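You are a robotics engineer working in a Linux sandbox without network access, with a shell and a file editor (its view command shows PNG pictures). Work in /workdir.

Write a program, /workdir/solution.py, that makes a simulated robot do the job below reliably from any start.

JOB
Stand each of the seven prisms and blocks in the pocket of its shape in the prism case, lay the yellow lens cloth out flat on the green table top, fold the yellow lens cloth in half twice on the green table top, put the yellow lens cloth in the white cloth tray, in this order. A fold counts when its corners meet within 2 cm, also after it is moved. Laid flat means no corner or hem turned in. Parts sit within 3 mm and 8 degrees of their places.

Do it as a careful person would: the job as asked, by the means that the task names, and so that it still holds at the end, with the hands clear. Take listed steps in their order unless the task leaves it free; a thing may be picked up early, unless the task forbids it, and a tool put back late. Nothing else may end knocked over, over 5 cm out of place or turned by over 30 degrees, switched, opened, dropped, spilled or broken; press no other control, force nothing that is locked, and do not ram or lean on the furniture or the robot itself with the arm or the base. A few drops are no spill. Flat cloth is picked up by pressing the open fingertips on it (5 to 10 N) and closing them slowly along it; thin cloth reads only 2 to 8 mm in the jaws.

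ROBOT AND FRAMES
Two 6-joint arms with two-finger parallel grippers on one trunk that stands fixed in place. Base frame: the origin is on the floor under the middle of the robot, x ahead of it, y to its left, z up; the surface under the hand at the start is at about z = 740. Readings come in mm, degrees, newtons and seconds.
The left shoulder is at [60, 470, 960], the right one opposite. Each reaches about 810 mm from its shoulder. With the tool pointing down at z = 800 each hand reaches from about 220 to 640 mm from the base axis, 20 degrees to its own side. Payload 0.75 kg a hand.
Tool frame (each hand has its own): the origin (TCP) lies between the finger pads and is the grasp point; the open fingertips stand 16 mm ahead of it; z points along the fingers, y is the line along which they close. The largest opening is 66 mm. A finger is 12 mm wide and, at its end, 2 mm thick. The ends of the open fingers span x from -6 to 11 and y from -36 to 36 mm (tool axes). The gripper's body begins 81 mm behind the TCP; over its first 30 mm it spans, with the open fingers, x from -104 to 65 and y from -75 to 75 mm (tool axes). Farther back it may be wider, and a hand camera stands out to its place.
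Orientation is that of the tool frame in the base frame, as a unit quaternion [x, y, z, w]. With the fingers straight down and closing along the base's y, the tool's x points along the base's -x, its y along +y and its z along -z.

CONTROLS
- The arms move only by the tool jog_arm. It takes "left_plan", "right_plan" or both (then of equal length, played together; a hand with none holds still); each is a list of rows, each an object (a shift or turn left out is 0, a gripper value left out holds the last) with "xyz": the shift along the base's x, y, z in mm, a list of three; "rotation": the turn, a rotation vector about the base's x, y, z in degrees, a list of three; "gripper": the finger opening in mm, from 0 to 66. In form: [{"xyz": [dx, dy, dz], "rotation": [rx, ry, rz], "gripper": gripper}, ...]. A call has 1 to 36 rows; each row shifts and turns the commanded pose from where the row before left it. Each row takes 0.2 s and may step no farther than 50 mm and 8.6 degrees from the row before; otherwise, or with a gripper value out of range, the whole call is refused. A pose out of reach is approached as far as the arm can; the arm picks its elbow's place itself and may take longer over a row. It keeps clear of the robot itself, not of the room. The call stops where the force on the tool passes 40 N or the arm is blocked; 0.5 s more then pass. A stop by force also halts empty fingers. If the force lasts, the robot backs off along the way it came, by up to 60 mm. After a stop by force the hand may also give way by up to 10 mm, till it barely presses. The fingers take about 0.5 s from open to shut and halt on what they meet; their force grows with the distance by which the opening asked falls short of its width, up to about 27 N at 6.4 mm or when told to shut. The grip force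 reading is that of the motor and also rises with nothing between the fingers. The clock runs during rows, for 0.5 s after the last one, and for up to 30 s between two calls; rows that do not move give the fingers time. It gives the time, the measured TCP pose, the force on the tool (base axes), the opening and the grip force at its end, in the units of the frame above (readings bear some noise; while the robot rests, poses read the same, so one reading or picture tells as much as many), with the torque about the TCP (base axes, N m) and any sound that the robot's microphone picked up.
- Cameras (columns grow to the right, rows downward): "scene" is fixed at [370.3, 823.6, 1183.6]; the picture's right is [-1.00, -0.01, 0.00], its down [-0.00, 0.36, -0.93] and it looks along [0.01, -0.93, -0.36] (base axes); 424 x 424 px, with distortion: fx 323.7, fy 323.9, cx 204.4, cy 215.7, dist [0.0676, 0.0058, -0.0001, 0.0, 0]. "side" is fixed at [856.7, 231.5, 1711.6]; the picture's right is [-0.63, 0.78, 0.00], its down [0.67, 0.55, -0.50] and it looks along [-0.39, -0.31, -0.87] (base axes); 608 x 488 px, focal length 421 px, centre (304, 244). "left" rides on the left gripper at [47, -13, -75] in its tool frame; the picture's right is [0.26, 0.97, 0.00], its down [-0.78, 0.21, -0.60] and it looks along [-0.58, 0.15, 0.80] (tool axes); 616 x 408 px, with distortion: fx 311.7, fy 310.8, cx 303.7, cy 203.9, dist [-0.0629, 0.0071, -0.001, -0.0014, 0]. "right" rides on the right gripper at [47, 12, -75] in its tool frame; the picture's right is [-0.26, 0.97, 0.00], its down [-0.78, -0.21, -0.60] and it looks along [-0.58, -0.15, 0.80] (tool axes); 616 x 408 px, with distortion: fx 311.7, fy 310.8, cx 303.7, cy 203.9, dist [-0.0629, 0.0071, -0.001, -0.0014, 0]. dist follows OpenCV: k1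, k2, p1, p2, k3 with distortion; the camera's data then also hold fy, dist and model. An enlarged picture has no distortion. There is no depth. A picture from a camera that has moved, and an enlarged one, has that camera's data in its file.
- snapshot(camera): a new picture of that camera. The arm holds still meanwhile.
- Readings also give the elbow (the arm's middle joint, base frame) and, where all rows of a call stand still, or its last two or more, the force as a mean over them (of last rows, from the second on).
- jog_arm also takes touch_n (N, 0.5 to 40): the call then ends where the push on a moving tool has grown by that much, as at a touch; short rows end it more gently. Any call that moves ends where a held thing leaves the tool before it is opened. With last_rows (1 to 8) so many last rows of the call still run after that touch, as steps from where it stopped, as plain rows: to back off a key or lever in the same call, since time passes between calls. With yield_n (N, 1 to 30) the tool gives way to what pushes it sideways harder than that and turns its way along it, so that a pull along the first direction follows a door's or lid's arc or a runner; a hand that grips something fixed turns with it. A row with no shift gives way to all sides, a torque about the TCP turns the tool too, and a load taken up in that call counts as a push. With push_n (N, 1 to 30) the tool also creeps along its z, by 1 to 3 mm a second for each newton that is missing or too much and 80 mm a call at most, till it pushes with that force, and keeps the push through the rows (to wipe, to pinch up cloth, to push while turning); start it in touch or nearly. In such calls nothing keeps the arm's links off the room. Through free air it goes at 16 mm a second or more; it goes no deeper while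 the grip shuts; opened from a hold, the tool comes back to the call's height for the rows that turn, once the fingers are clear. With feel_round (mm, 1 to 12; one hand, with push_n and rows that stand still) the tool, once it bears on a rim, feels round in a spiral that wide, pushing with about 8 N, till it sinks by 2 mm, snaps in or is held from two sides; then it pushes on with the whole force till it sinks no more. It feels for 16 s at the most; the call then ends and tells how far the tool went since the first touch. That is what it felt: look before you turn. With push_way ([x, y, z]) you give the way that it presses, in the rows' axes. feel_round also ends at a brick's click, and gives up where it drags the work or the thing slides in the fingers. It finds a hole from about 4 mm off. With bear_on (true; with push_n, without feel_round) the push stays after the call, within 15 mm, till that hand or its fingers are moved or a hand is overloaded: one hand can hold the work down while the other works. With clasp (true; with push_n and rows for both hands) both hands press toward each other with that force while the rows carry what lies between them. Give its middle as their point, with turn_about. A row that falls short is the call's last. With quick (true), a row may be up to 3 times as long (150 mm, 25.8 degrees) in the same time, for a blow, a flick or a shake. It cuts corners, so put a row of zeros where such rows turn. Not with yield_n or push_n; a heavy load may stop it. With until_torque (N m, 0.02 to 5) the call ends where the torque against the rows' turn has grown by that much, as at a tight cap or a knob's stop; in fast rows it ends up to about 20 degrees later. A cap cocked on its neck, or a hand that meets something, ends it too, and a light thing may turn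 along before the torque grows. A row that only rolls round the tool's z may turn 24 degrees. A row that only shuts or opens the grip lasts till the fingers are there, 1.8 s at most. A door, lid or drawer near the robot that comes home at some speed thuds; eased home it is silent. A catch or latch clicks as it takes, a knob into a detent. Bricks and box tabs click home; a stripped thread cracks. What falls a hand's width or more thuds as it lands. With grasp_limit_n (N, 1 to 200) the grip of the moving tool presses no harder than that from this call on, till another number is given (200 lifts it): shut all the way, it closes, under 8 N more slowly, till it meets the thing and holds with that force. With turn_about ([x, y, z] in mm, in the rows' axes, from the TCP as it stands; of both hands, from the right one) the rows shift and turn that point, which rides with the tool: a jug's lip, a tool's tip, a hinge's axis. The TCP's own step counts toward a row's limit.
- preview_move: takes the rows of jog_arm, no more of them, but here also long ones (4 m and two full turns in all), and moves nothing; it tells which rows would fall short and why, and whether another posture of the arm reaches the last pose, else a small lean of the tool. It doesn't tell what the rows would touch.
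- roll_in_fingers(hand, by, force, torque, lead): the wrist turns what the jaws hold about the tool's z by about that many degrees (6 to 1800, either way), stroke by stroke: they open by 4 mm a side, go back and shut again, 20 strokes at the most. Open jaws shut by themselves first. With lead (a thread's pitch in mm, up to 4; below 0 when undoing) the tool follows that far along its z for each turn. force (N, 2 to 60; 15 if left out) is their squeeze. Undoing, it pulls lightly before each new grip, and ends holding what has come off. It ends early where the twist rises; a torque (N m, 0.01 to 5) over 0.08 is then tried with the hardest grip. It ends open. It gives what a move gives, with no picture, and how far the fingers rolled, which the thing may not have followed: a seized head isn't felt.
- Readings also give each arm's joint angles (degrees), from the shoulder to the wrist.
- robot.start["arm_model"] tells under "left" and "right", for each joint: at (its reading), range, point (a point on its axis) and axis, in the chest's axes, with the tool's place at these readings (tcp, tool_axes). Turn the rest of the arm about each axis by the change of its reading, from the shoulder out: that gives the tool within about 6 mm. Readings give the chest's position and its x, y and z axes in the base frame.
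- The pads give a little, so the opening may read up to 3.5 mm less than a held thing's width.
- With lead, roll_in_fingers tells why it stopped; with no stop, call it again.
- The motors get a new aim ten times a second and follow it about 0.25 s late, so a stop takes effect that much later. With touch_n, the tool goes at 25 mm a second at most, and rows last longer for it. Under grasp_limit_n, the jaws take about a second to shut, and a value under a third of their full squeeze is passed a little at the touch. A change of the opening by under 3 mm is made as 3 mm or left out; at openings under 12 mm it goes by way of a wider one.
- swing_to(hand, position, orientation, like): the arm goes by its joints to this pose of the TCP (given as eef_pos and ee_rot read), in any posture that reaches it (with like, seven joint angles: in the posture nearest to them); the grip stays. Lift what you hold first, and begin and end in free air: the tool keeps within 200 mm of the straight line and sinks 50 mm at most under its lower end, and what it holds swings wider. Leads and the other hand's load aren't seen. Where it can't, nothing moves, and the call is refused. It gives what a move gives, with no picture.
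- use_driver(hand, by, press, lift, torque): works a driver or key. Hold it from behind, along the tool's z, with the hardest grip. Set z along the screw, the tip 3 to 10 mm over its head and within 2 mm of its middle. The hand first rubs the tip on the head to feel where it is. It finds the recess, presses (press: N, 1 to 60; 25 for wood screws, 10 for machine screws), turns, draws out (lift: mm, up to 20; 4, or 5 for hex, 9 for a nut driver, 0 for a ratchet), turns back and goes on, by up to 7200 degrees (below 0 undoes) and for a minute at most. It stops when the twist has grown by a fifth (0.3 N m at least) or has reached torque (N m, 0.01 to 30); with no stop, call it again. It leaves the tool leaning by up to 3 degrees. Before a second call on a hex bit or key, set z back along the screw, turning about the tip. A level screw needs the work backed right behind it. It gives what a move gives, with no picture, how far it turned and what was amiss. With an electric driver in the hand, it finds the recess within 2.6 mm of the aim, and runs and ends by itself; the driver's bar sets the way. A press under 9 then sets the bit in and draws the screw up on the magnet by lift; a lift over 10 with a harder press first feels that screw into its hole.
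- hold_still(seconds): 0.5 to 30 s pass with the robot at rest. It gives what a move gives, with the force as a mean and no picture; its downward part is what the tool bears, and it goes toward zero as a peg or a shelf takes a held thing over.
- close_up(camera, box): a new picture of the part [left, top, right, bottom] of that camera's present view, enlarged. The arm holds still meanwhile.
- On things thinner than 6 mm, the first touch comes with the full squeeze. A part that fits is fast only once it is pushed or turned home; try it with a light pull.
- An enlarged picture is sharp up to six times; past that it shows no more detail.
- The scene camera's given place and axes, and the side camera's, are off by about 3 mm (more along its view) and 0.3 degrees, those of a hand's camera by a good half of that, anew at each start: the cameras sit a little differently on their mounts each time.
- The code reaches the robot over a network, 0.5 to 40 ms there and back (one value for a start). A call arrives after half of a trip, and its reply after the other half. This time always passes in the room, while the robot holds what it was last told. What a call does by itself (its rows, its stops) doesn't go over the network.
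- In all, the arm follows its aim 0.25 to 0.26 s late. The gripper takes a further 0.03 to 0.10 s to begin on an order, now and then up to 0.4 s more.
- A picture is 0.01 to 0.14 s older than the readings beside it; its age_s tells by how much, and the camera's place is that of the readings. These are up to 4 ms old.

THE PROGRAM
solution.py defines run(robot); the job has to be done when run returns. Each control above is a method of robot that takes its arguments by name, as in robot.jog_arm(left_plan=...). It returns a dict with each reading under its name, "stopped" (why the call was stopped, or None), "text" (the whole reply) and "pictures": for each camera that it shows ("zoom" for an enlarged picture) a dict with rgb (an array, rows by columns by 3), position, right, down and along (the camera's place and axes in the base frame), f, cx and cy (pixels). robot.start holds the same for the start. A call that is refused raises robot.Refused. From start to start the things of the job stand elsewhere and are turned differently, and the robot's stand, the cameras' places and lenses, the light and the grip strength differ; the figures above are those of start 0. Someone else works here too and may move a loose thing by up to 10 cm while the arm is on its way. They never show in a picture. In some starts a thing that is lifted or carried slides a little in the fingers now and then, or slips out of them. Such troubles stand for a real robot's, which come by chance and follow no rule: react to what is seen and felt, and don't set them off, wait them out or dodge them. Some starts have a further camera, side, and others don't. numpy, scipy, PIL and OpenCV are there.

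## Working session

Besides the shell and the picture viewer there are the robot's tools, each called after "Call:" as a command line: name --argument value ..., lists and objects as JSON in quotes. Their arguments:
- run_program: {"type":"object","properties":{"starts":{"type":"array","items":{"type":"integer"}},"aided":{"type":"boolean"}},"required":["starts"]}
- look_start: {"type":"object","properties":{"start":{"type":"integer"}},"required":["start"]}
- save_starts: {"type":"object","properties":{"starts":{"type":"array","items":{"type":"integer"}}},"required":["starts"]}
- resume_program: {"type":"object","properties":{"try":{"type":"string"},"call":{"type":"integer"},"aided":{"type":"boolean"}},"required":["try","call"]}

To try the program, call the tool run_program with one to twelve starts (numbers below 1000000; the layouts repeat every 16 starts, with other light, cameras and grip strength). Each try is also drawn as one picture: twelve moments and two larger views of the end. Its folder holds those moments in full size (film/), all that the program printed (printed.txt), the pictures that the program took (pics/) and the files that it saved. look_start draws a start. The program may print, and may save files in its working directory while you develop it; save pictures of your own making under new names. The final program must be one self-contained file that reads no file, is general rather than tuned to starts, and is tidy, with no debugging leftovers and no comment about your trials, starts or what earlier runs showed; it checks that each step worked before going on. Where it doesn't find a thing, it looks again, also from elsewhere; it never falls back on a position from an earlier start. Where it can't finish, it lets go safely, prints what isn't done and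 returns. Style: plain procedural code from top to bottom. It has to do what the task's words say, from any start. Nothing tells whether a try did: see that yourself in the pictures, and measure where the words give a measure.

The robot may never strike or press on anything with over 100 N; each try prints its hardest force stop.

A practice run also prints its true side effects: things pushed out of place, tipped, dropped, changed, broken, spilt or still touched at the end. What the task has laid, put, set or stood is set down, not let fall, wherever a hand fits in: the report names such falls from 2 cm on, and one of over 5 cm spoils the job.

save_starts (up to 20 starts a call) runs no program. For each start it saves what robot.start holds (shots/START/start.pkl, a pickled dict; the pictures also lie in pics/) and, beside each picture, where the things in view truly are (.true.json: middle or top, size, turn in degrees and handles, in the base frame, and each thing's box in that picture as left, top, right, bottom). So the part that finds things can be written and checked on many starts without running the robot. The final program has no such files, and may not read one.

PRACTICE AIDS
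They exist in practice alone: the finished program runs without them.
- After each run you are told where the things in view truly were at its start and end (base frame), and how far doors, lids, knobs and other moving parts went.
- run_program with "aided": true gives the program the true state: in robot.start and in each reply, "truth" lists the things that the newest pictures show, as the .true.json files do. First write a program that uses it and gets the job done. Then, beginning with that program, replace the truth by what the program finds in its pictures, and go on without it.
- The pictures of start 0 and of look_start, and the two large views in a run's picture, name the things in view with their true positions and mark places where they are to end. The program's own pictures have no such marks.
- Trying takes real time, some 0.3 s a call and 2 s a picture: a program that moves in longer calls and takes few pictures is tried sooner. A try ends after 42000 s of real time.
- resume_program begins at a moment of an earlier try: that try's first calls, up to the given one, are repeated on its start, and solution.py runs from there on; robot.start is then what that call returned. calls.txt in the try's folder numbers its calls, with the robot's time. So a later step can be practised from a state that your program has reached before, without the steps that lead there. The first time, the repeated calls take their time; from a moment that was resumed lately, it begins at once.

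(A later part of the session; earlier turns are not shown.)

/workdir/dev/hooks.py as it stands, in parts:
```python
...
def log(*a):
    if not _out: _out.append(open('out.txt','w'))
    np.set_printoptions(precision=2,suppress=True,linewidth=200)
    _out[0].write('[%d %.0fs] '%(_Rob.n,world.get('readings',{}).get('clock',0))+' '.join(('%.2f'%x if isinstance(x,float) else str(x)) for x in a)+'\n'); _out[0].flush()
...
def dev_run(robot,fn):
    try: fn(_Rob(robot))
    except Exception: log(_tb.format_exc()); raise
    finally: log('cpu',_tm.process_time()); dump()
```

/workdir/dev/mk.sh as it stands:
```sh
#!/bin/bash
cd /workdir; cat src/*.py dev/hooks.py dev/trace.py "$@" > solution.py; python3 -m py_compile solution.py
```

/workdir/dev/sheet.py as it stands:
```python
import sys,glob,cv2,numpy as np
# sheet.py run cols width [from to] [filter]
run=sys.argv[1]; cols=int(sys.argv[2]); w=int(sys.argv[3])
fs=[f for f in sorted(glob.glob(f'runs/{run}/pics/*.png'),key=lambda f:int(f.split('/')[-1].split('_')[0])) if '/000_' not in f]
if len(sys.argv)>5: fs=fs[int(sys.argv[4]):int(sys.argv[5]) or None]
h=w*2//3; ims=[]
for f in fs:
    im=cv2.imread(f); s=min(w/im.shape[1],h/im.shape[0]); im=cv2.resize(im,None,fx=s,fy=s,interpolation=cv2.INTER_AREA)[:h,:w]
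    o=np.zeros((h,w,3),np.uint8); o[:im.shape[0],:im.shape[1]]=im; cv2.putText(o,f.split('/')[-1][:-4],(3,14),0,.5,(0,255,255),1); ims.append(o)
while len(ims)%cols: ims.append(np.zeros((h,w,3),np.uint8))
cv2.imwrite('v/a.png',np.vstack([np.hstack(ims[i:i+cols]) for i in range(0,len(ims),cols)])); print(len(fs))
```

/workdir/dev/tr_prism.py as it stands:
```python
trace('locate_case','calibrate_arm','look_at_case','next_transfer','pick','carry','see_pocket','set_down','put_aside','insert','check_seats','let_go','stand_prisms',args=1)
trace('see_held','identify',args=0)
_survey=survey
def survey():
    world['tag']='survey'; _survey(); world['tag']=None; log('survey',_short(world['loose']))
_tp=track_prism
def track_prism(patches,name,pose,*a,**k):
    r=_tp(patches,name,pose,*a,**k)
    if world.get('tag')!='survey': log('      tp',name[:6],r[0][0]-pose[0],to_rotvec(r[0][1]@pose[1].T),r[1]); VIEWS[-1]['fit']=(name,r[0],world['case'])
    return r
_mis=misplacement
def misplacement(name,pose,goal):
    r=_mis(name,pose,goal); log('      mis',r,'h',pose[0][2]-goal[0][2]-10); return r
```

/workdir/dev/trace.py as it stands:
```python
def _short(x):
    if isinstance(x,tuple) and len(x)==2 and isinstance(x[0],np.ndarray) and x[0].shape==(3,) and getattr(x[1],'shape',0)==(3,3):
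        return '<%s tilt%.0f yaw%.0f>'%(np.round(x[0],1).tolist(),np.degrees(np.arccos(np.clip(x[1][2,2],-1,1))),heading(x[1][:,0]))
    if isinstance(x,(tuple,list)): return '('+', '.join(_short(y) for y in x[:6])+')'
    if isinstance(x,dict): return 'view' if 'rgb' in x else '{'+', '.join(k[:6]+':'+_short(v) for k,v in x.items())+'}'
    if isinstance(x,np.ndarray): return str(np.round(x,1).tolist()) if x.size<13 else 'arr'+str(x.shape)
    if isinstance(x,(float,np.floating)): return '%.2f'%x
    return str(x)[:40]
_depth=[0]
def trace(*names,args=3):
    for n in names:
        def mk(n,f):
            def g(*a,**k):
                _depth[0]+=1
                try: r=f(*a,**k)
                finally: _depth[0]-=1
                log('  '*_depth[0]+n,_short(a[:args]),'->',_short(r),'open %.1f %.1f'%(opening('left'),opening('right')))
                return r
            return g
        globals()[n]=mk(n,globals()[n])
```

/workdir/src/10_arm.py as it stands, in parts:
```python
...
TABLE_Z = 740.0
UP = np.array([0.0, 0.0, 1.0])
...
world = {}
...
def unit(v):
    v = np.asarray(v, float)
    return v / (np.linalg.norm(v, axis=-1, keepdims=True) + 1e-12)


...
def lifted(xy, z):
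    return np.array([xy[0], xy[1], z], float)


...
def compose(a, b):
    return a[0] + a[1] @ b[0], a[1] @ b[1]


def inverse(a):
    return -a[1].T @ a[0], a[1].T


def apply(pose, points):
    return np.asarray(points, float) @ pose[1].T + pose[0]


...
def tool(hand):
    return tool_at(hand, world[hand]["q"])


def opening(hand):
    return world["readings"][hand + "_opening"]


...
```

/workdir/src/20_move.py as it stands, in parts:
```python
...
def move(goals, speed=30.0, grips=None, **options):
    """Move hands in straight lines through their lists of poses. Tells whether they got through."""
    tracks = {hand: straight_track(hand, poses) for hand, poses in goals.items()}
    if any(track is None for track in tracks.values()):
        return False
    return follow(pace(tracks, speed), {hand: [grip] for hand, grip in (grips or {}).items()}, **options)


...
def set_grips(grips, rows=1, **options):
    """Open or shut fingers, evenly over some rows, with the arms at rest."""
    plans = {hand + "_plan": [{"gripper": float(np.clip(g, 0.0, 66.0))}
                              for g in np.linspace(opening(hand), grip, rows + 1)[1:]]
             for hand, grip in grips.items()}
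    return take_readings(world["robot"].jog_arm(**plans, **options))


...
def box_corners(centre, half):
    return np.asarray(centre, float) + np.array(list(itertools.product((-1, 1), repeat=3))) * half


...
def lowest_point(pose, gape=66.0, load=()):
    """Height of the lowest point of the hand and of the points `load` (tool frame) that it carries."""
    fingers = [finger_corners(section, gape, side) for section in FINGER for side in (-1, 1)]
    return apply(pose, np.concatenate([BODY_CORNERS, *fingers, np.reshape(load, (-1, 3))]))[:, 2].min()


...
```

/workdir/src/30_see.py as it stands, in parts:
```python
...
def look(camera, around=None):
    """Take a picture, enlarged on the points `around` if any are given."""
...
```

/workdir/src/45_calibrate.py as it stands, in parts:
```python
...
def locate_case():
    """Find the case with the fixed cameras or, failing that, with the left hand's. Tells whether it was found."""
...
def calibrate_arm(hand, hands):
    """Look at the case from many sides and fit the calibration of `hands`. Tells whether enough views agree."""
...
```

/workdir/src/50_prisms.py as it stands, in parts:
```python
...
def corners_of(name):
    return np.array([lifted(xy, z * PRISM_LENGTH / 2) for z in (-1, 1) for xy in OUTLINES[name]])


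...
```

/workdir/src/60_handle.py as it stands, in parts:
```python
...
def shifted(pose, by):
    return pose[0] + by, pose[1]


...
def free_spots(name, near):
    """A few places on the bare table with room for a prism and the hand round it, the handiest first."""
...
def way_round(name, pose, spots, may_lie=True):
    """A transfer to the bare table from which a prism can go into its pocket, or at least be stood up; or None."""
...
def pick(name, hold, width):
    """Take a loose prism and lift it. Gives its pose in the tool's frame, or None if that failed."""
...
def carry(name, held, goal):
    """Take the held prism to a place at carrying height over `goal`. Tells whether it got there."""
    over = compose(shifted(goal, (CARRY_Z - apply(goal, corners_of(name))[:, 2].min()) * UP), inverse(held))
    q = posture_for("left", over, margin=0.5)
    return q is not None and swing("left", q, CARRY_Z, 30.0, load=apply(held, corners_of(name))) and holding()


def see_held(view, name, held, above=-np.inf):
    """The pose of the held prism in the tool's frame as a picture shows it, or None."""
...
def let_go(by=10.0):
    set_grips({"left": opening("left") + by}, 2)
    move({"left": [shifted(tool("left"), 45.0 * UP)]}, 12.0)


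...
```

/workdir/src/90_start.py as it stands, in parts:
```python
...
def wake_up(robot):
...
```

```bash
cd /workdir && cat dev/tr_prism.py > dev/e13.py && cat >> dev/e13.py <<'E'
def main(robot):
    wake_up(robot)
    locate_case(); calibrate_arm('left',['left']); survey()
    name='triangular prism'; pose=world['loose'][name]
    t=way_round(name,pose,free_spots(name,pose[0])); goal=t[3]; log(_short(t))
    held=pick(name,*t[1:3]); carry(name,held,goal)
    def pic(tag):
        world['tag']='x'; v=look('left'); look('side' if 'side' in world['lenses'] else 'scene',box_corners(goal[0],[50,50,30])); log(tag,_short(tool('left')),opening('left'),lowest_point(tool('left'),opening('left'))); world['tag']=None; return v
    held=see_held(look('left'),name,held) or held
    pose=compose(goal,inverse(held)); height=apply(compose(pose,held),corners_of(name))[:,2].min()-TABLE_Z
    log(move({'left':[shifted(pose,(5-height)*UP)]},10)); move({'left':[shifted(tool('left'),-7*UP)]},2)
    log(_short(compose(tool('left'),held)),apply(compose(tool('left'),held),corners_of(name)))
    pic('down')
    set_grips({'left':40},3); pic('40')
    set_grips({'left':58},4); pic('58')
    for i in range(2):
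        move({'left':[shifted(tool('left'),-17*unit(lifted(tool('left')[1][:,2],0)))]},5); pic('back')
    let_go(16); pic('up')
def run(robot): dev_run(robot,main)
E
dev/mk.sh dev/e13.py
```

```text
(no output)
```

Call:
run_program --starts '[14]'

```text
start 14: the program ran to its end; ended at 98 s after 75 calls; force stops 0; side effects: none; picture: runs/019_start14/film.png
truly, at the start (base frame, mm): prism case middle [533.0, 256.0, 749.0], turned -65.0 degrees; triangular prism middle [250.0, 103.0, 749.0], turned 161.0 degrees; half round block middle [281.0, 357.0, 761.0], turned -74.0 degrees; right angle prism middle [346.0, 351.0, 761.0], turned -27.0 degrees; oblong block middle [253.0, 245.0, 761.0], turned -10.0 degrees; round rod lens middle [319.0, 104.0, 755.0], turned -153.0 degrees; splitter cube middle [361.0, 260.0, 758.0], turned -177.0 degrees; trapezoid prism middle [332.0, 203.0, 761.0], turned 172.0 degrees; yellow lens cloth middle [538.0, -396.0, 760.0], its own corners [[531.0, -311.0, 741.0], [566.0, -400.0, 744.0], [564.0, -526.0, 741.0], [509.0, -399.0, 760.0]], 19% lying open; green table top top [585.0, 200.0, 740.0], turned -90.0 degrees; white cloth tray inside top [339.0, -387.0, 743.0], turned -101.0 degrees; black pad middle [285.0, 250.0, 743.0], turned -90.0 degrees; white cloth tray middle [339.0, -387.0, 752.0], turned -101.0 degrees
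truly, at the end (base frame, mm): prism case middle [535.0, 250.0, 749.0], turned -66.0 degrees; triangular prism middle [478.0, 496.0, 749.0], turned 63.0 degrees; half round block middle [281.0, 358.0, 761.0], turned -74.0 degrees; right angle prism middle [346.0, 351.0, 761.0], turned -27.0 degrees; oblong block middle [253.0, 245.0, 761.0], turned -10.0 degrees; round rod lens middle [319.0, 104.0, 755.0], turned -153.0 degrees; splitter cube middle [361.0, 260.0, 758.0], turned -177.0 degrees; trapezoid prism middle [332.0, 203.0, 761.0], turned 172.0 degrees; yellow lens cloth middle [538.0, -396.0, 760.0], its own corners [[531.0, -311.0, 741.0], [566.0, -400.0, 744.0], [564.0, -526.0, 741.0], [509.0, -399.0, 760.0]], 19% lying open; green table top top [585.0, 200.0, 740.0], turned -90.0 degrees; white cloth tray inside top [339.0, -387.0, 743.0], turned -101.0 degrees; white cloth tray middle [339.0, -387.0, 752.0], turned -101.0 degrees; black pad middle [285.0, 250.0, 743.0], turned -90.0 degrees; blue t-shirt middle [537.0, 772.0, 784.0], its own corners (two of the hem, then the upper outer ends) [[443.0, 764.0, 743.0], [548.0, 791.0, 742.0], [457.0, 643.0, 752.0], [468.0, 832.0, 741.0]], the middle of its top edge [648.0, 740.0, 745.0], 12% lying open
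```

```bash
cd /workdir && tail -18 runs/019_start14/out.txt | cut -c1-150;  python3 dev/sheet.py 019_start14 4 400 -12 0
```

```text
[54 85s] carry (triangular prism) -> True open 29.0 66.0
[55 85s]       tp triang [0.85 0.2  0.09] [ 0.83 -2.32 -3.58] 0.93
[55 85s] see_held () -> <[-1.4, -0.1, 11.2] tilt90 yaw-180> open 29.0 66.0
[56 87s] True
[57 88s] <[494.2, 495.8, 762.4] tilt40 yaw10> [[480.06 474.68 751.92]
 [517.79 481.62 763.21]
 [499.71 506.4  737.54]
 [470.14 491.23 774.89]
 [507.87 498.18 786.18]
 [489.79 522.95 760.51]]
[59 88s] down <[498.1, 488.1, 769.6] tilt130 yaw-146> 29.00 746.09
[62 90s] 40 <[499.1, 487.9, 768.4] tilt130 yaw-146> 39.90 740.75
[65 91s] 58 <[497.7, 490.8, 772.4] tilt129 yaw-146> 55.40 738.65
[68 93s] back <[508.5, 482.9, 772.9] tilt129 yaw-145> 55.80 739.04
[71 95s] back <[521.2, 469.1, 773.6] tilt129 yaw-145> 56.40 739.61
[73 98s] let_go (16) -> None open 65.7 66.0
[75 98s] up <[521.6, 459.6, 811.3] tilt130 yaw-146> 65.70 773.82
[75 98s] cpu 7.66
12
```

View /workdir/v/a.png

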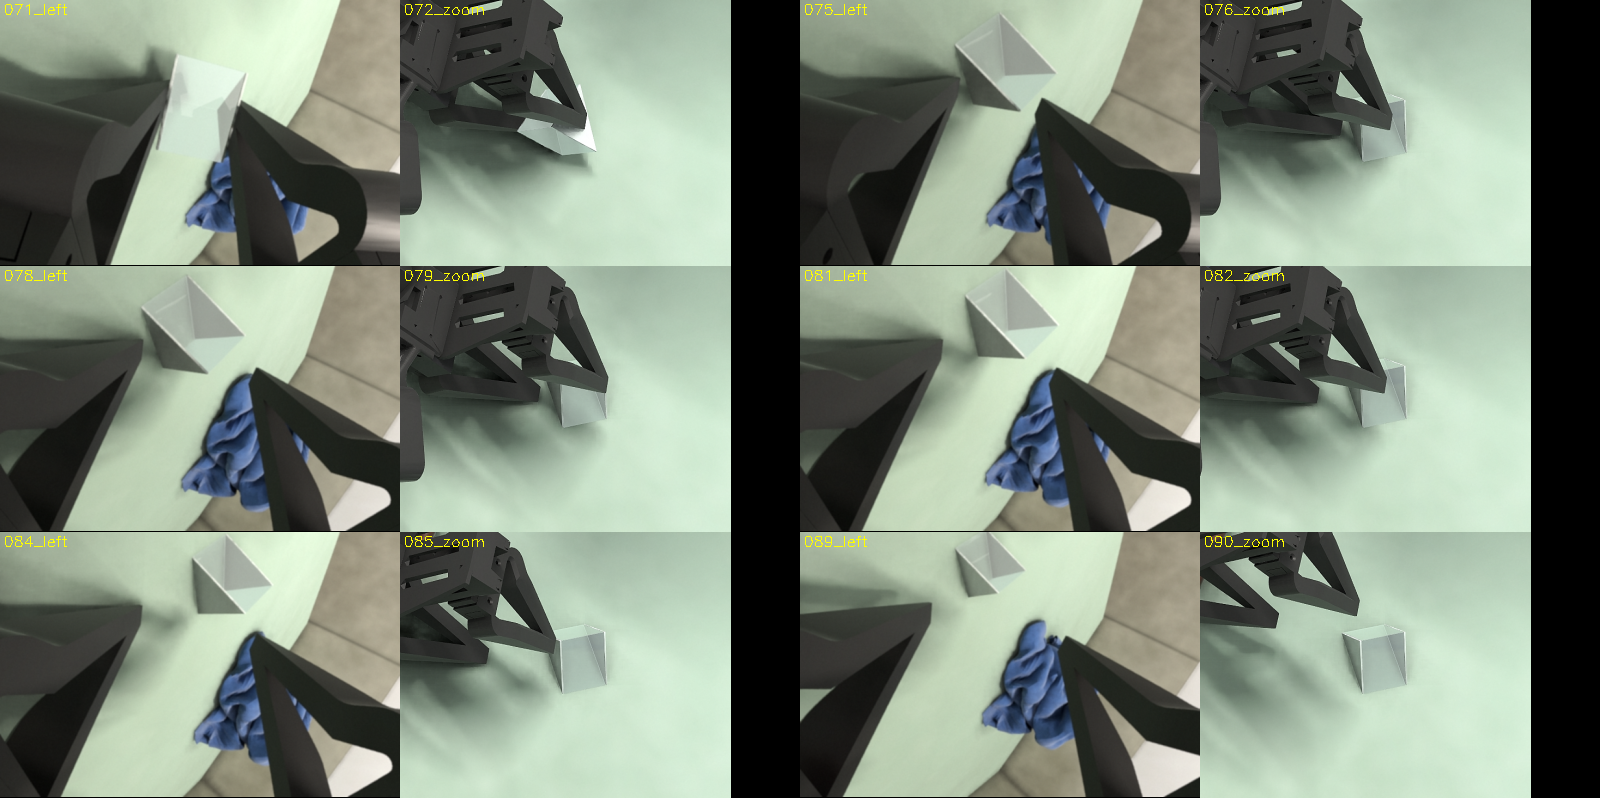

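```bash
cd /workdir; wc -l src/*.py dev/*; cat src/10_arm.py src/20_move.py
```

```text
   204 src/10_arm.py
   192 src/20_move.py
   133 src/30_see.py
   171 src/40_case.py
    76 src/45_calibrate.py
   209 src/50_prisms.py
   449 src/60_handle.py
    14 src/90_start.py
   202 dev/cal.pkl
    69 dev/casefit.py
    20 dev/e1.py
    21 dev/e10.py
    13 dev/e11.py
    37 dev/e12.py
    32 dev/e13.py
    22 dev/e2.py
    13 dev/e3.py
    46 dev/e4.py
    27 dev/e5.py
    12 dev/e6.py
    49 dev/e7.py
    18 dev/e8.py
    23 dev/e9.py
    11 dev/fine.py
    11 dev/fine2.py
    12 dev/fine3.py
    36 dev/fric.py
     8 dev/fric2.py
    26 dev/fric3.py
    17 dev/fric4.py
    39 dev/hooks.py
    42 dev/kin.py
    47 dev/lib0.py
    56 dev/lib1.py
     2 dev/mk.sh
    22 dev/off.py
    14 dev/rect.py
    11 dev/sheet.py
     3 dev/sum.sh
     9 dev/t1.py
    11 dev/t10.py
    23 dev/t11.py
    15 dev/t2.py
     8 dev/t3.py
    15 dev/t4.py
    14 dev/t5.py
    16 dev/t6.py
    10 dev/t7.py
     4 dev/t8.py
    14 dev/t9.py
    13 dev/tr_prism.py
    20 dev/trace.py
  2581 total
"""Stand seven prisms in their case, then spread a lens cloth, fold it twice and put it in its tray.

All lengths are in mm and all angles in degrees. A pose is a pair (position, rotation matrix).
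"""
import itertools

import cv2
import numpy as np
from scipy import ndimage
from scipy.optimize import least_squares, linear_sum_assignment
from scipy.spatial import cKDTree
from scipy.spatial.transform import Rotation

HANDS = ("left", "right")
TABLE_Z = 740.0
UP = np.array([0.0, 0.0, 1.0])

# What the program knows at the moment: the robot, its last readings, and a record for each arm.
world = {}


# ---------------------------------------------------------------- geometry

def unit(v):
    v = np.asarray(v, float)
    return v / (np.linalg.norm(v, axis=-1, keepdims=True) + 1e-12)


def turn(axis, angle):
    """Rotation matrix about the base axis 0, 1 or 2."""
    c, s = np.cos(np.radians(angle)), np.sin(np.radians(angle))
    i, j = (axis + 1) % 3, (axis + 2) % 3
    R = np.eye(3)
    R[i, i] = R[j, j] = c
    R[j, i], R[i, j] = s, -s
    return R


def to_matrix(rotvec):
    return cv2.Rodrigues(np.radians(np.asarray(rotvec, float)))[0]


def to_rotvec(R):
    return Rotation.from_matrix(R).as_rotvec(degrees=True)


def heading(v):
    return float(np.degrees(np.arctan2(v[1], v[0])))


def bearing(angle):
    return np.array([np.cos(np.radians(angle)), np.sin(np.radians(angle)), 0.0])


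def wrap(angle, period=360.0):
    return (angle + period / 2) % period - period / 2


def lifted(xy, z):
    return np.array([xy[0], xy[1], z], float)


def pointing(yaw, lean=0.0):
    """Fingers down, leaning by `lean` toward the heading `yaw`, and closing across that heading."""
    return turn(2, yaw) @ turn(1, 180.0 - lean)


def compose(a, b):
    return a[0] + a[1] @ b[0], a[1] @ b[1]


def inverse(a):
    return -a[1].T @ a[0], a[1].T


def apply(pose, points):
    return np.asarray(points, float) @ pose[1].T + pose[0]


def blend(a, b, t):
    return a[0] + t * (b[0] - a[0]), to_matrix(t * to_rotvec(b[1] @ a[1].T)) @ a[1]


def gap(a, b):
    """Distance and angle between two poses."""
    return float(np.linalg.norm(a[0] - b[0])), float(np.linalg.norm(to_rotvec(a[1] @ b[1].T)))


# ---------------------------------------------------------------- the arms' kinematics

UPPER_ARM, ELBOW_SET, FOREARM, HAND_LENGTH = 305.9, 11.22, 299.9, 199.8
JOINTS = [0, 1, 3, 4, 5, 6]
JOINT_LOW = np.array([-175.0, -104.0, 25.0, -175.0, -105.0, -175.0])
JOINT_HIGH = np.array([175.0, 70.0, 178.0, 175.0, 126.0, 175.0])
SENSE = {"left": np.array([-1, 1, 1, -1, 1, -1.0]), "right": np.ones(6)}
TOOL_AXES = turn(1, 90.0)


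def chain(hand, q):
    """Tool pose, elbow and wrist of the ideal arm at the joint angles q."""
    q = q * SENSE[hand]
    waist = turn(2, q[0])
    elbow = world[hand]["shoulder"] + waist @ turn(1, q[1] + ELBOW_SET)[:, 2] * UPPER_ARM
    forearm = waist @ turn(1, q[1] + q[2] - 90.0)
    wrist = elbow + forearm[:, 0] * FOREARM
    R = forearm @ turn(0, q[3]) @ turn(1, q[4]) @ turn(0, q[5]) @ TOOL_AXES
    return (wrist + R[:, 2] * HAND_LENGTH, R), elbow, wrist


def ideal_joints(hand, pose, near):
    """Joint angles of the ideal arm for a pose, with the wrist's posture nearest to `near`; None beyond reach."""
    d = pose[0] - pose[1][:, 2] * HAND_LENGTH - world[hand]["shoulder"]
    span, rise = np.linalg.norm(d), np.degrees(np.arctan2(d[2], np.hypot(d[0], d[1])))
    if not 60.0 < span < UPPER_ARM + FOREARM - 0.5:
        return None
    at_shoulder = np.degrees(np.arccos((UPPER_ARM ** 2 + span ** 2 - FOREARM ** 2) / (2 * UPPER_ARM * span)))
    at_wrist = np.degrees(np.arccos((FOREARM ** 2 + span ** 2 - UPPER_ARM ** 2) / (2 * FOREARM * span)))
    waist, shoulder, pitch = heading(d), 90.0 - rise - at_shoulder - ELBOW_SET, at_wrist - rise
    W = (turn(2, waist) @ turn(1, pitch)).T @ pose[1] @ TOOL_AXES.T
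    bend = np.degrees(np.arccos(np.clip(W[0, 0], -1, 1)))
    roll, spin = heading([-W[2, 0], W[1, 0]]), heading([W[0, 2], W[0, 1]])
    options = [np.array([waist, shoulder, pitch + 90.0 - shoulder, *w]) * SENSE[hand]
               for w in ((roll, bend, spin), (wrap(roll + 180.0), -bend, wrap(spin + 180.0)))]
    return min(options, key=lambda q: np.abs(q - near)[3:5].sum())


def gravity_load(hand, q):
    """Rough torque of the arm's weight on each joint, in N m."""
    (_, R), elbow, wrist = chain(hand, q)
    shoulder, waist = world[hand]["shoulder"], q[0] * SENSE[hand][0]
    out, along = bearing(waist), unit(wrist - elbow)
    hand_centre = wrist + 90.0 * R[:, 2] - 15.0 * R[:, 0]
    moment = np.cross(hand_centre - wrist, -UP) * 0.009
    pitch_axis = to_matrix(along * q[3] * SENSE[hand][3]) @ bearing(waist + 90.0)
    at_elbow = ((hand_centre - elbow) * 0.009 + (wrist - elbow) * 0.0035) @ out
    at_shoulder = at_elbow + (elbow - shoulder) @ out * 0.020
    return np.array([0.0, at_shoulder, at_elbow, moment @ along, moment @ pitch_axis, moment @ R[:, 2]]) * SENSE[hand]


# The calibration of an arm: joint zeros, joint flex, shift and tilt of its foot, shift and tilt of its camera.
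ZEROS, FLEX, FOOT_SHIFT, FOOT_TILT, LENS_SHIFT, LENS_TILT = (
    slice(0, 6), slice(6, 12), slice(12, 15), slice(15, 18), slice(18, 21), slice(21, 24))
CALIBRATION_SPREAD = np.array([1.0, 0.8, 0.8, 3.0, 2.0, 3.0] + [0.01, 0.06, 0.1, 0.5, 0.5, 0.01]
                              + [1.0] * 3 + [0.3] * 3 + [2.0] * 3 + [0.2] * 3)


def foot_pose(hand, calibration):
    R, shoulder = to_matrix(calibration[FOOT_TILT]), world[hand]["shoulder"]
    return shoulder - R @ shoulder + calibration[FOOT_SHIFT], R


def tool_at(hand, q, calibration=None, load=None):
    """Where the tool truly is when the joints read q."""
    c = world[hand]["calibration"] if calibration is None else calibration
    load = gravity_load(hand, q) if load is None else load
    return compose(foot_pose(hand, c), chain(hand, q + c[ZEROS] + c[FLEX] * load)[0])


def camera_mount(hand, calibration=None):
    c = world[hand]["calibration"] if calibration is None else calibration
    position, R = world[hand]["mount"]
    return position + c[LENS_SHIFT], to_matrix(c[LENS_TILT]) @ R


def joints_for(hand, pose, near=None, margin=2.0):
    """Joint readings that truly bring the tool to a pose; None if it is out of reach."""
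    c = world[hand]["calibration"]
    near = world[hand]["q"] if near is None else near
    q = ideal_joints(hand, compose(inverse(foot_pose(hand, c)), pose), near + c[ZEROS])
    if q is None:
        return None
    q = q - c[ZEROS] - c[FLEX] * gravity_load(hand, q - c[ZEROS])
    room = np.array([1.0, 1.0, 4.0, 3.0, 2.0, 3.0]) * margin
    return q if np.all((q > JOINT_LOW + room) & (q < JOINT_HIGH - room)) else None


def posture_for(hand, pose, margin=2.0):
    """Joints for a pose with the wrist bent the usual way and clear of its straight position; else None."""
    q = joints_for(hand, pose, np.array([0.0, 0.0, 0.0, 0.0, 90.0, 0.0]), margin)
    return q if q is not None and q[4] > 14.0 and abs(q[3]) < 110.0 else None


def tool(hand):
    return tool_at(hand, world[hand]["q"])


def opening(hand):
    return world["readings"][hand + "_opening"]


def read_joints(hand, readings):
    """Joint angles, sharpened with the finer readings of the elbow and the tool."""
    q = np.array(readings[hand + "_joint angles"], float)[JOINTS]
    R = Rotation.from_quat(readings[hand + "_ee_rot"]).as_matrix()

    def misfit(x):
        (position, axes), elbow, _ = chain(hand, x)
        twist = axes @ R.T
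        return np.r_[(x - q) / 0.04, (position - readings[hand + "_eef_pos"]) / 0.15,
                     (elbow - readings[hand + "_elbow"]) / 0.2, (twist - twist.T)[[2, 0, 1], [1, 2, 0]] / 0.0016]

    r = misfit(q)
    slope = np.array([(misfit(q + 0.01 * e) - r) / 0.01 for e in np.eye(6)]).T
    return q - np.linalg.lstsq(slope, r, rcond=None)[0]


# ---------------------------------------------------------------- moving the arms

# A joint rests short of its command: its weight sags it, and friction holds it anywhere in a band.
# An arm's "slack" tells where in that band each joint is, from -1 to 1.
SAG = np.array([0.0, 0.17, 0.125, 0.5, 0.6, 0.0])
BAND = np.array([0.15, 0.50, 0.48, 0.12, 0.20, 0.15])
BAND_PER_LOAD = np.array([0.0, 0.09, 0.0, 0.0, 0.0, 0.0])


def friction_band(hand, q):
    return BAND + BAND_PER_LOAD * np.abs(gravity_load(hand, q))


def command_for(hand, q, slack):
    return q - SAG * gravity_load(hand, q) + slack * friction_band(hand, q)


def take_readings(reply, commands=None):
    """Note a reply; `commands` holds the last joint command of each hand that was moved."""
    world["readings"] = reply
    for hand in HANDS:
        arm = world[hand]
        q = read_joints(hand, reply)
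        if commands and hand in commands:
            command = q if reply["stopped"] else commands[hand]
            slack = (command - command_for(hand, q, 0.0)) / friction_band(hand, q)
            arm["slack"] = np.clip(slack, -1.0, 1.0)
        arm["q"] = q
    return reply


def rows_along(hand, path):
    """The rows that lead the joints through `path`, and the last joint command."""
    arm = world[hand]
    q, slack = arm["q"], arm["slack"]
    command = command_for(hand, q, slack)
    pose, rows = chain(hand, command)[0], []
    for target in path:
        moving = np.abs(target - q) > 0.03
        slack, q = np.where(moving, np.sign(target - q), slack), np.where(moving, target, q)
        command = command_for(hand, target, slack)
        ahead = chain(hand, command)[0]
        rows.append({"xyz": ahead[0] - pose[0], "rotation": to_rotvec(ahead[1] @ pose[1].T)})
        pose = ahead
    return rows, command


def within_row_limits(rows):
    """Carry what exceeds a row's limits over to the next row."""
    shift, twist, result = np.zeros(3), np.eye(3), []
    for row in rows:
        shift, twist = shift + row["xyz"], to_matrix(row["rotation"]) @ twist
        step = shift * min(1.0, 49.0 / (np.linalg.norm(shift) + 1e-9))
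        rotvec = to_rotvec(twist)
        rotvec *= min(1.0, 8.5 / (np.linalg.norm(rotvec) + 1e-9))
        shift, twist = shift - step, twist @ to_matrix(-rotvec)
        result.append(dict(row, xyz=step.tolist(), rotation=rotvec.tolist()))
    return result


def follow(paths, grips=None, **options):
    """Lead one or both hands through joint paths of equal length; `grips` gives openings row by row."""
    count = len(next(iter(paths.values())))
    for first in range(0, count, 36):
        plans, commands = {}, {}
        for hand, path in paths.items():
            rows, commands[hand] = rows_along(hand, path[first:first + 36])
            for row, grip in zip(rows, (grips or {}).get(hand, [])[first:first + 36]):
                row["gripper"] = float(np.clip(grip, 0.0, 66.0))
            plans[hand + "_plan"] = within_row_limits(rows)
        reply = take_readings(world["robot"].jog_arm(**plans, **options), commands)
        if reply["stopped"]:
            return False
    return True


def pace(tracks, speed):
    """Rows for dense joint tracks of equal length: at most `speed` mm a row, easing in and out."""
    effort = 0.0
    for hand, track in tracks.items():
        poses = [chain(hand, q)[0] for q in track]
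        steps = np.array([gap(a, b) for a, b in zip(poses, poses[1:])])
        swing = np.abs(np.diff(track, axis=0)).max(axis=1)
        effort = np.maximum(effort, np.max([steps[:, 0] / speed, steps[:, 1] / 7.0, swing / 12.0], axis=0))
    marks = np.r_[0.0, np.cumsum(effort + 1e-9)]
    count = int(np.ceil(marks[-1])) + (2 if marks[-1] > 1.0 else 1 if marks[-1] > 0.3 else 0)
    weights = np.minimum(np.minimum(np.arange(1, count + 1) / 2.0, np.arange(count, 0, -1) / 2.5), 1.0)
    at = np.cumsum(weights) / weights.sum() * marks[-1]
    return {hand: np.array([np.interp(at, marks, joint) for joint in np.array(track).T]).T
            for hand, track in tracks.items()}


def straight_track(hand, poses, q=None, steps=8):
    """Joints along straight lines through `poses`, from q on; None where the arm cannot follow them."""
    track = [world[hand]["q"] if q is None else q]
    for goal in poses:
        origin = tool_at(hand, track[-1])
        for t in np.arange(1, steps + 1) / steps:
            ahead = joints_for(hand, blend(origin, goal, t), track[-1], margin=0.5)
            if ahead is None or np.abs(ahead - track[-1]).max() > 60.0:
                return None
            track.append(ahead)
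    return np.array(track)


def move(goals, speed=30.0, grips=None, **options):
    """Move hands in straight lines through their lists of poses. Tells whether they got through."""
    tracks = {hand: straight_track(hand, poses) for hand, poses in goals.items()}
    if any(track is None for track in tracks.values()):
        return False
    return follow(pace(tracks, speed), {hand: [grip] for hand, grip in (grips or {}).items()}, **options)


def settle(goals, tolerance=1.0, tries=3):
    """Bring hands to their poses, correcting until they are within `tolerance`."""
    for _ in range(tries):
        off = {hand: [pose] for hand, pose in goals.items()
               if np.max(np.array(gap(tool(hand), pose)) / [1.0, 0.6]) > tolerance}
        if not off or not move(off, speed=15.0):
            break
    return all(gap(tool(hand), pose)[0] < 3.0 * tolerance for hand, pose in goals.items())


def set_grips(grips, rows=1, **options):
    """Open or shut fingers, evenly over some rows, with the arms at rest."""
    plans = {hand + "_plan": [{"gripper": float(np.clip(g, 0.0, 66.0))}
                              for g in np.linspace(opening(hand), grip, rows + 1)[1:]]
             for hand, grip in grips.items()}
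    return take_readings(world["robot"].jog_arm(**plans, **options))


# A finger's sections in the tool frame: z, least and greatest x, and its inner and outer y from the pad.
FINGER = np.array([[-75.0, -25, 23, 5, 28], [-51, -36, 27, 4, 28], [-34, -29, 13, 3, 24], [16, -7, 5.5, 0, 2.5]])
# The rest of the hand as boxes (middle and half size): rail, camera, housing and wrist.
BODY = np.array([[[0, 0, -95], [33, 77, 16]], [[42, 0, -89], [23, 25, 11]],
                 [[-75, 0, -118], [40, 27, 22]], [[0, 0, -175], [42, 45, 65]]], float)


def box_corners(centre, half):
    return np.asarray(centre, float) + np.array(list(itertools.product((-1, 1), repeat=3))) * half


def finger_corners(section, gape, side):
    z, x_low, x_high, y_in, y_out = section
    return np.array([[x, side * (gape / 2 + y), z] for x in (x_low, x_high) for y in (y_in, y_out)])


BODY_CORNERS = np.concatenate([box_corners(*box) for box in BODY])


def lowest_point(pose, gape=66.0, load=()):
    """Height of the lowest point of the hand and of the points `load` (tool frame) that it carries."""
    fingers = [finger_corners(section, gape, side) for section in FINGER for side in (-1, 1)]
    return apply(pose, np.concatenate([BODY_CORNERS, *fingers, np.reshape(load, (-1, 3))]))[:, 2].min()


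def clearance(pose, gape, points):
    """Distance from the hand, with the space between its fingers, to the nearest of some points."""
    local = apply(inverse(pose), np.reshape(points, (-1, 3)))
    x, y, z = local.T
    x_low, x_high, _, y_out = (np.interp(z, FINGER[:, 0], column) for column in FINGER[:, 1:].T)
    beyond = [np.c_[np.maximum(x_low - x, x - x_high), np.abs(y) - gape / 2 - y_out, np.abs(z + 30.0) - 46.0]]
    beyond += [np.abs(local - middle) - half for middle, half in BODY]
    return min(np.linalg.norm(part.clip(0), axis=1).min(initial=np.inf) for part in beyond)


def swing_track(hand, goal, floor, load):
    """Joints from here to the joints `goal`, arched to keep the hand above `floor`; a load is kept at that height."""
    track = np.linspace(world[hand]["q"], goal, 25)
    ends = [lowest_point(tool_at(hand, q), load=load) for q in track[[0, -1]]]
    for k, way in enumerate(track[1:-1], 1):
        least = min(floor, ends[0] + 25.0 * k, ends[1] + 25.0 * (24 - k))
        most = max(floor, ends[0] - 10.0 * k, ends[1] - 10.0 * (24 - k)) if len(load) else np.inf
        for _ in range(6):
            pose = tool_at(hand, way)
            height = lowest_point(pose, load=load)
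            lack = np.clip(height, least, most) - height
            if abs(lack) < 1.0:
                break
            way[1] -= np.degrees(lack / max(np.linalg.norm((pose[0] - world[hand]["shoulder"])[:2]), 250.0))
    return track


def swing(hand, goal, floor=TABLE_Z + 70.0, speed=45.0, grip=None, load=()):
    """Take a hand through free air to the joints `goal`. Tells whether it arrived."""
    for _ in range(2):
        follow(pace({hand: swing_track(hand, goal, floor, load)}, speed), None if grip is None else {hand: [grip]})
        if gap(tool(hand), tool_at(hand, goal))[0] < 15.0 and np.abs(world[hand]["q"] - goal).max() < 25.0:
            return True
    return False
```

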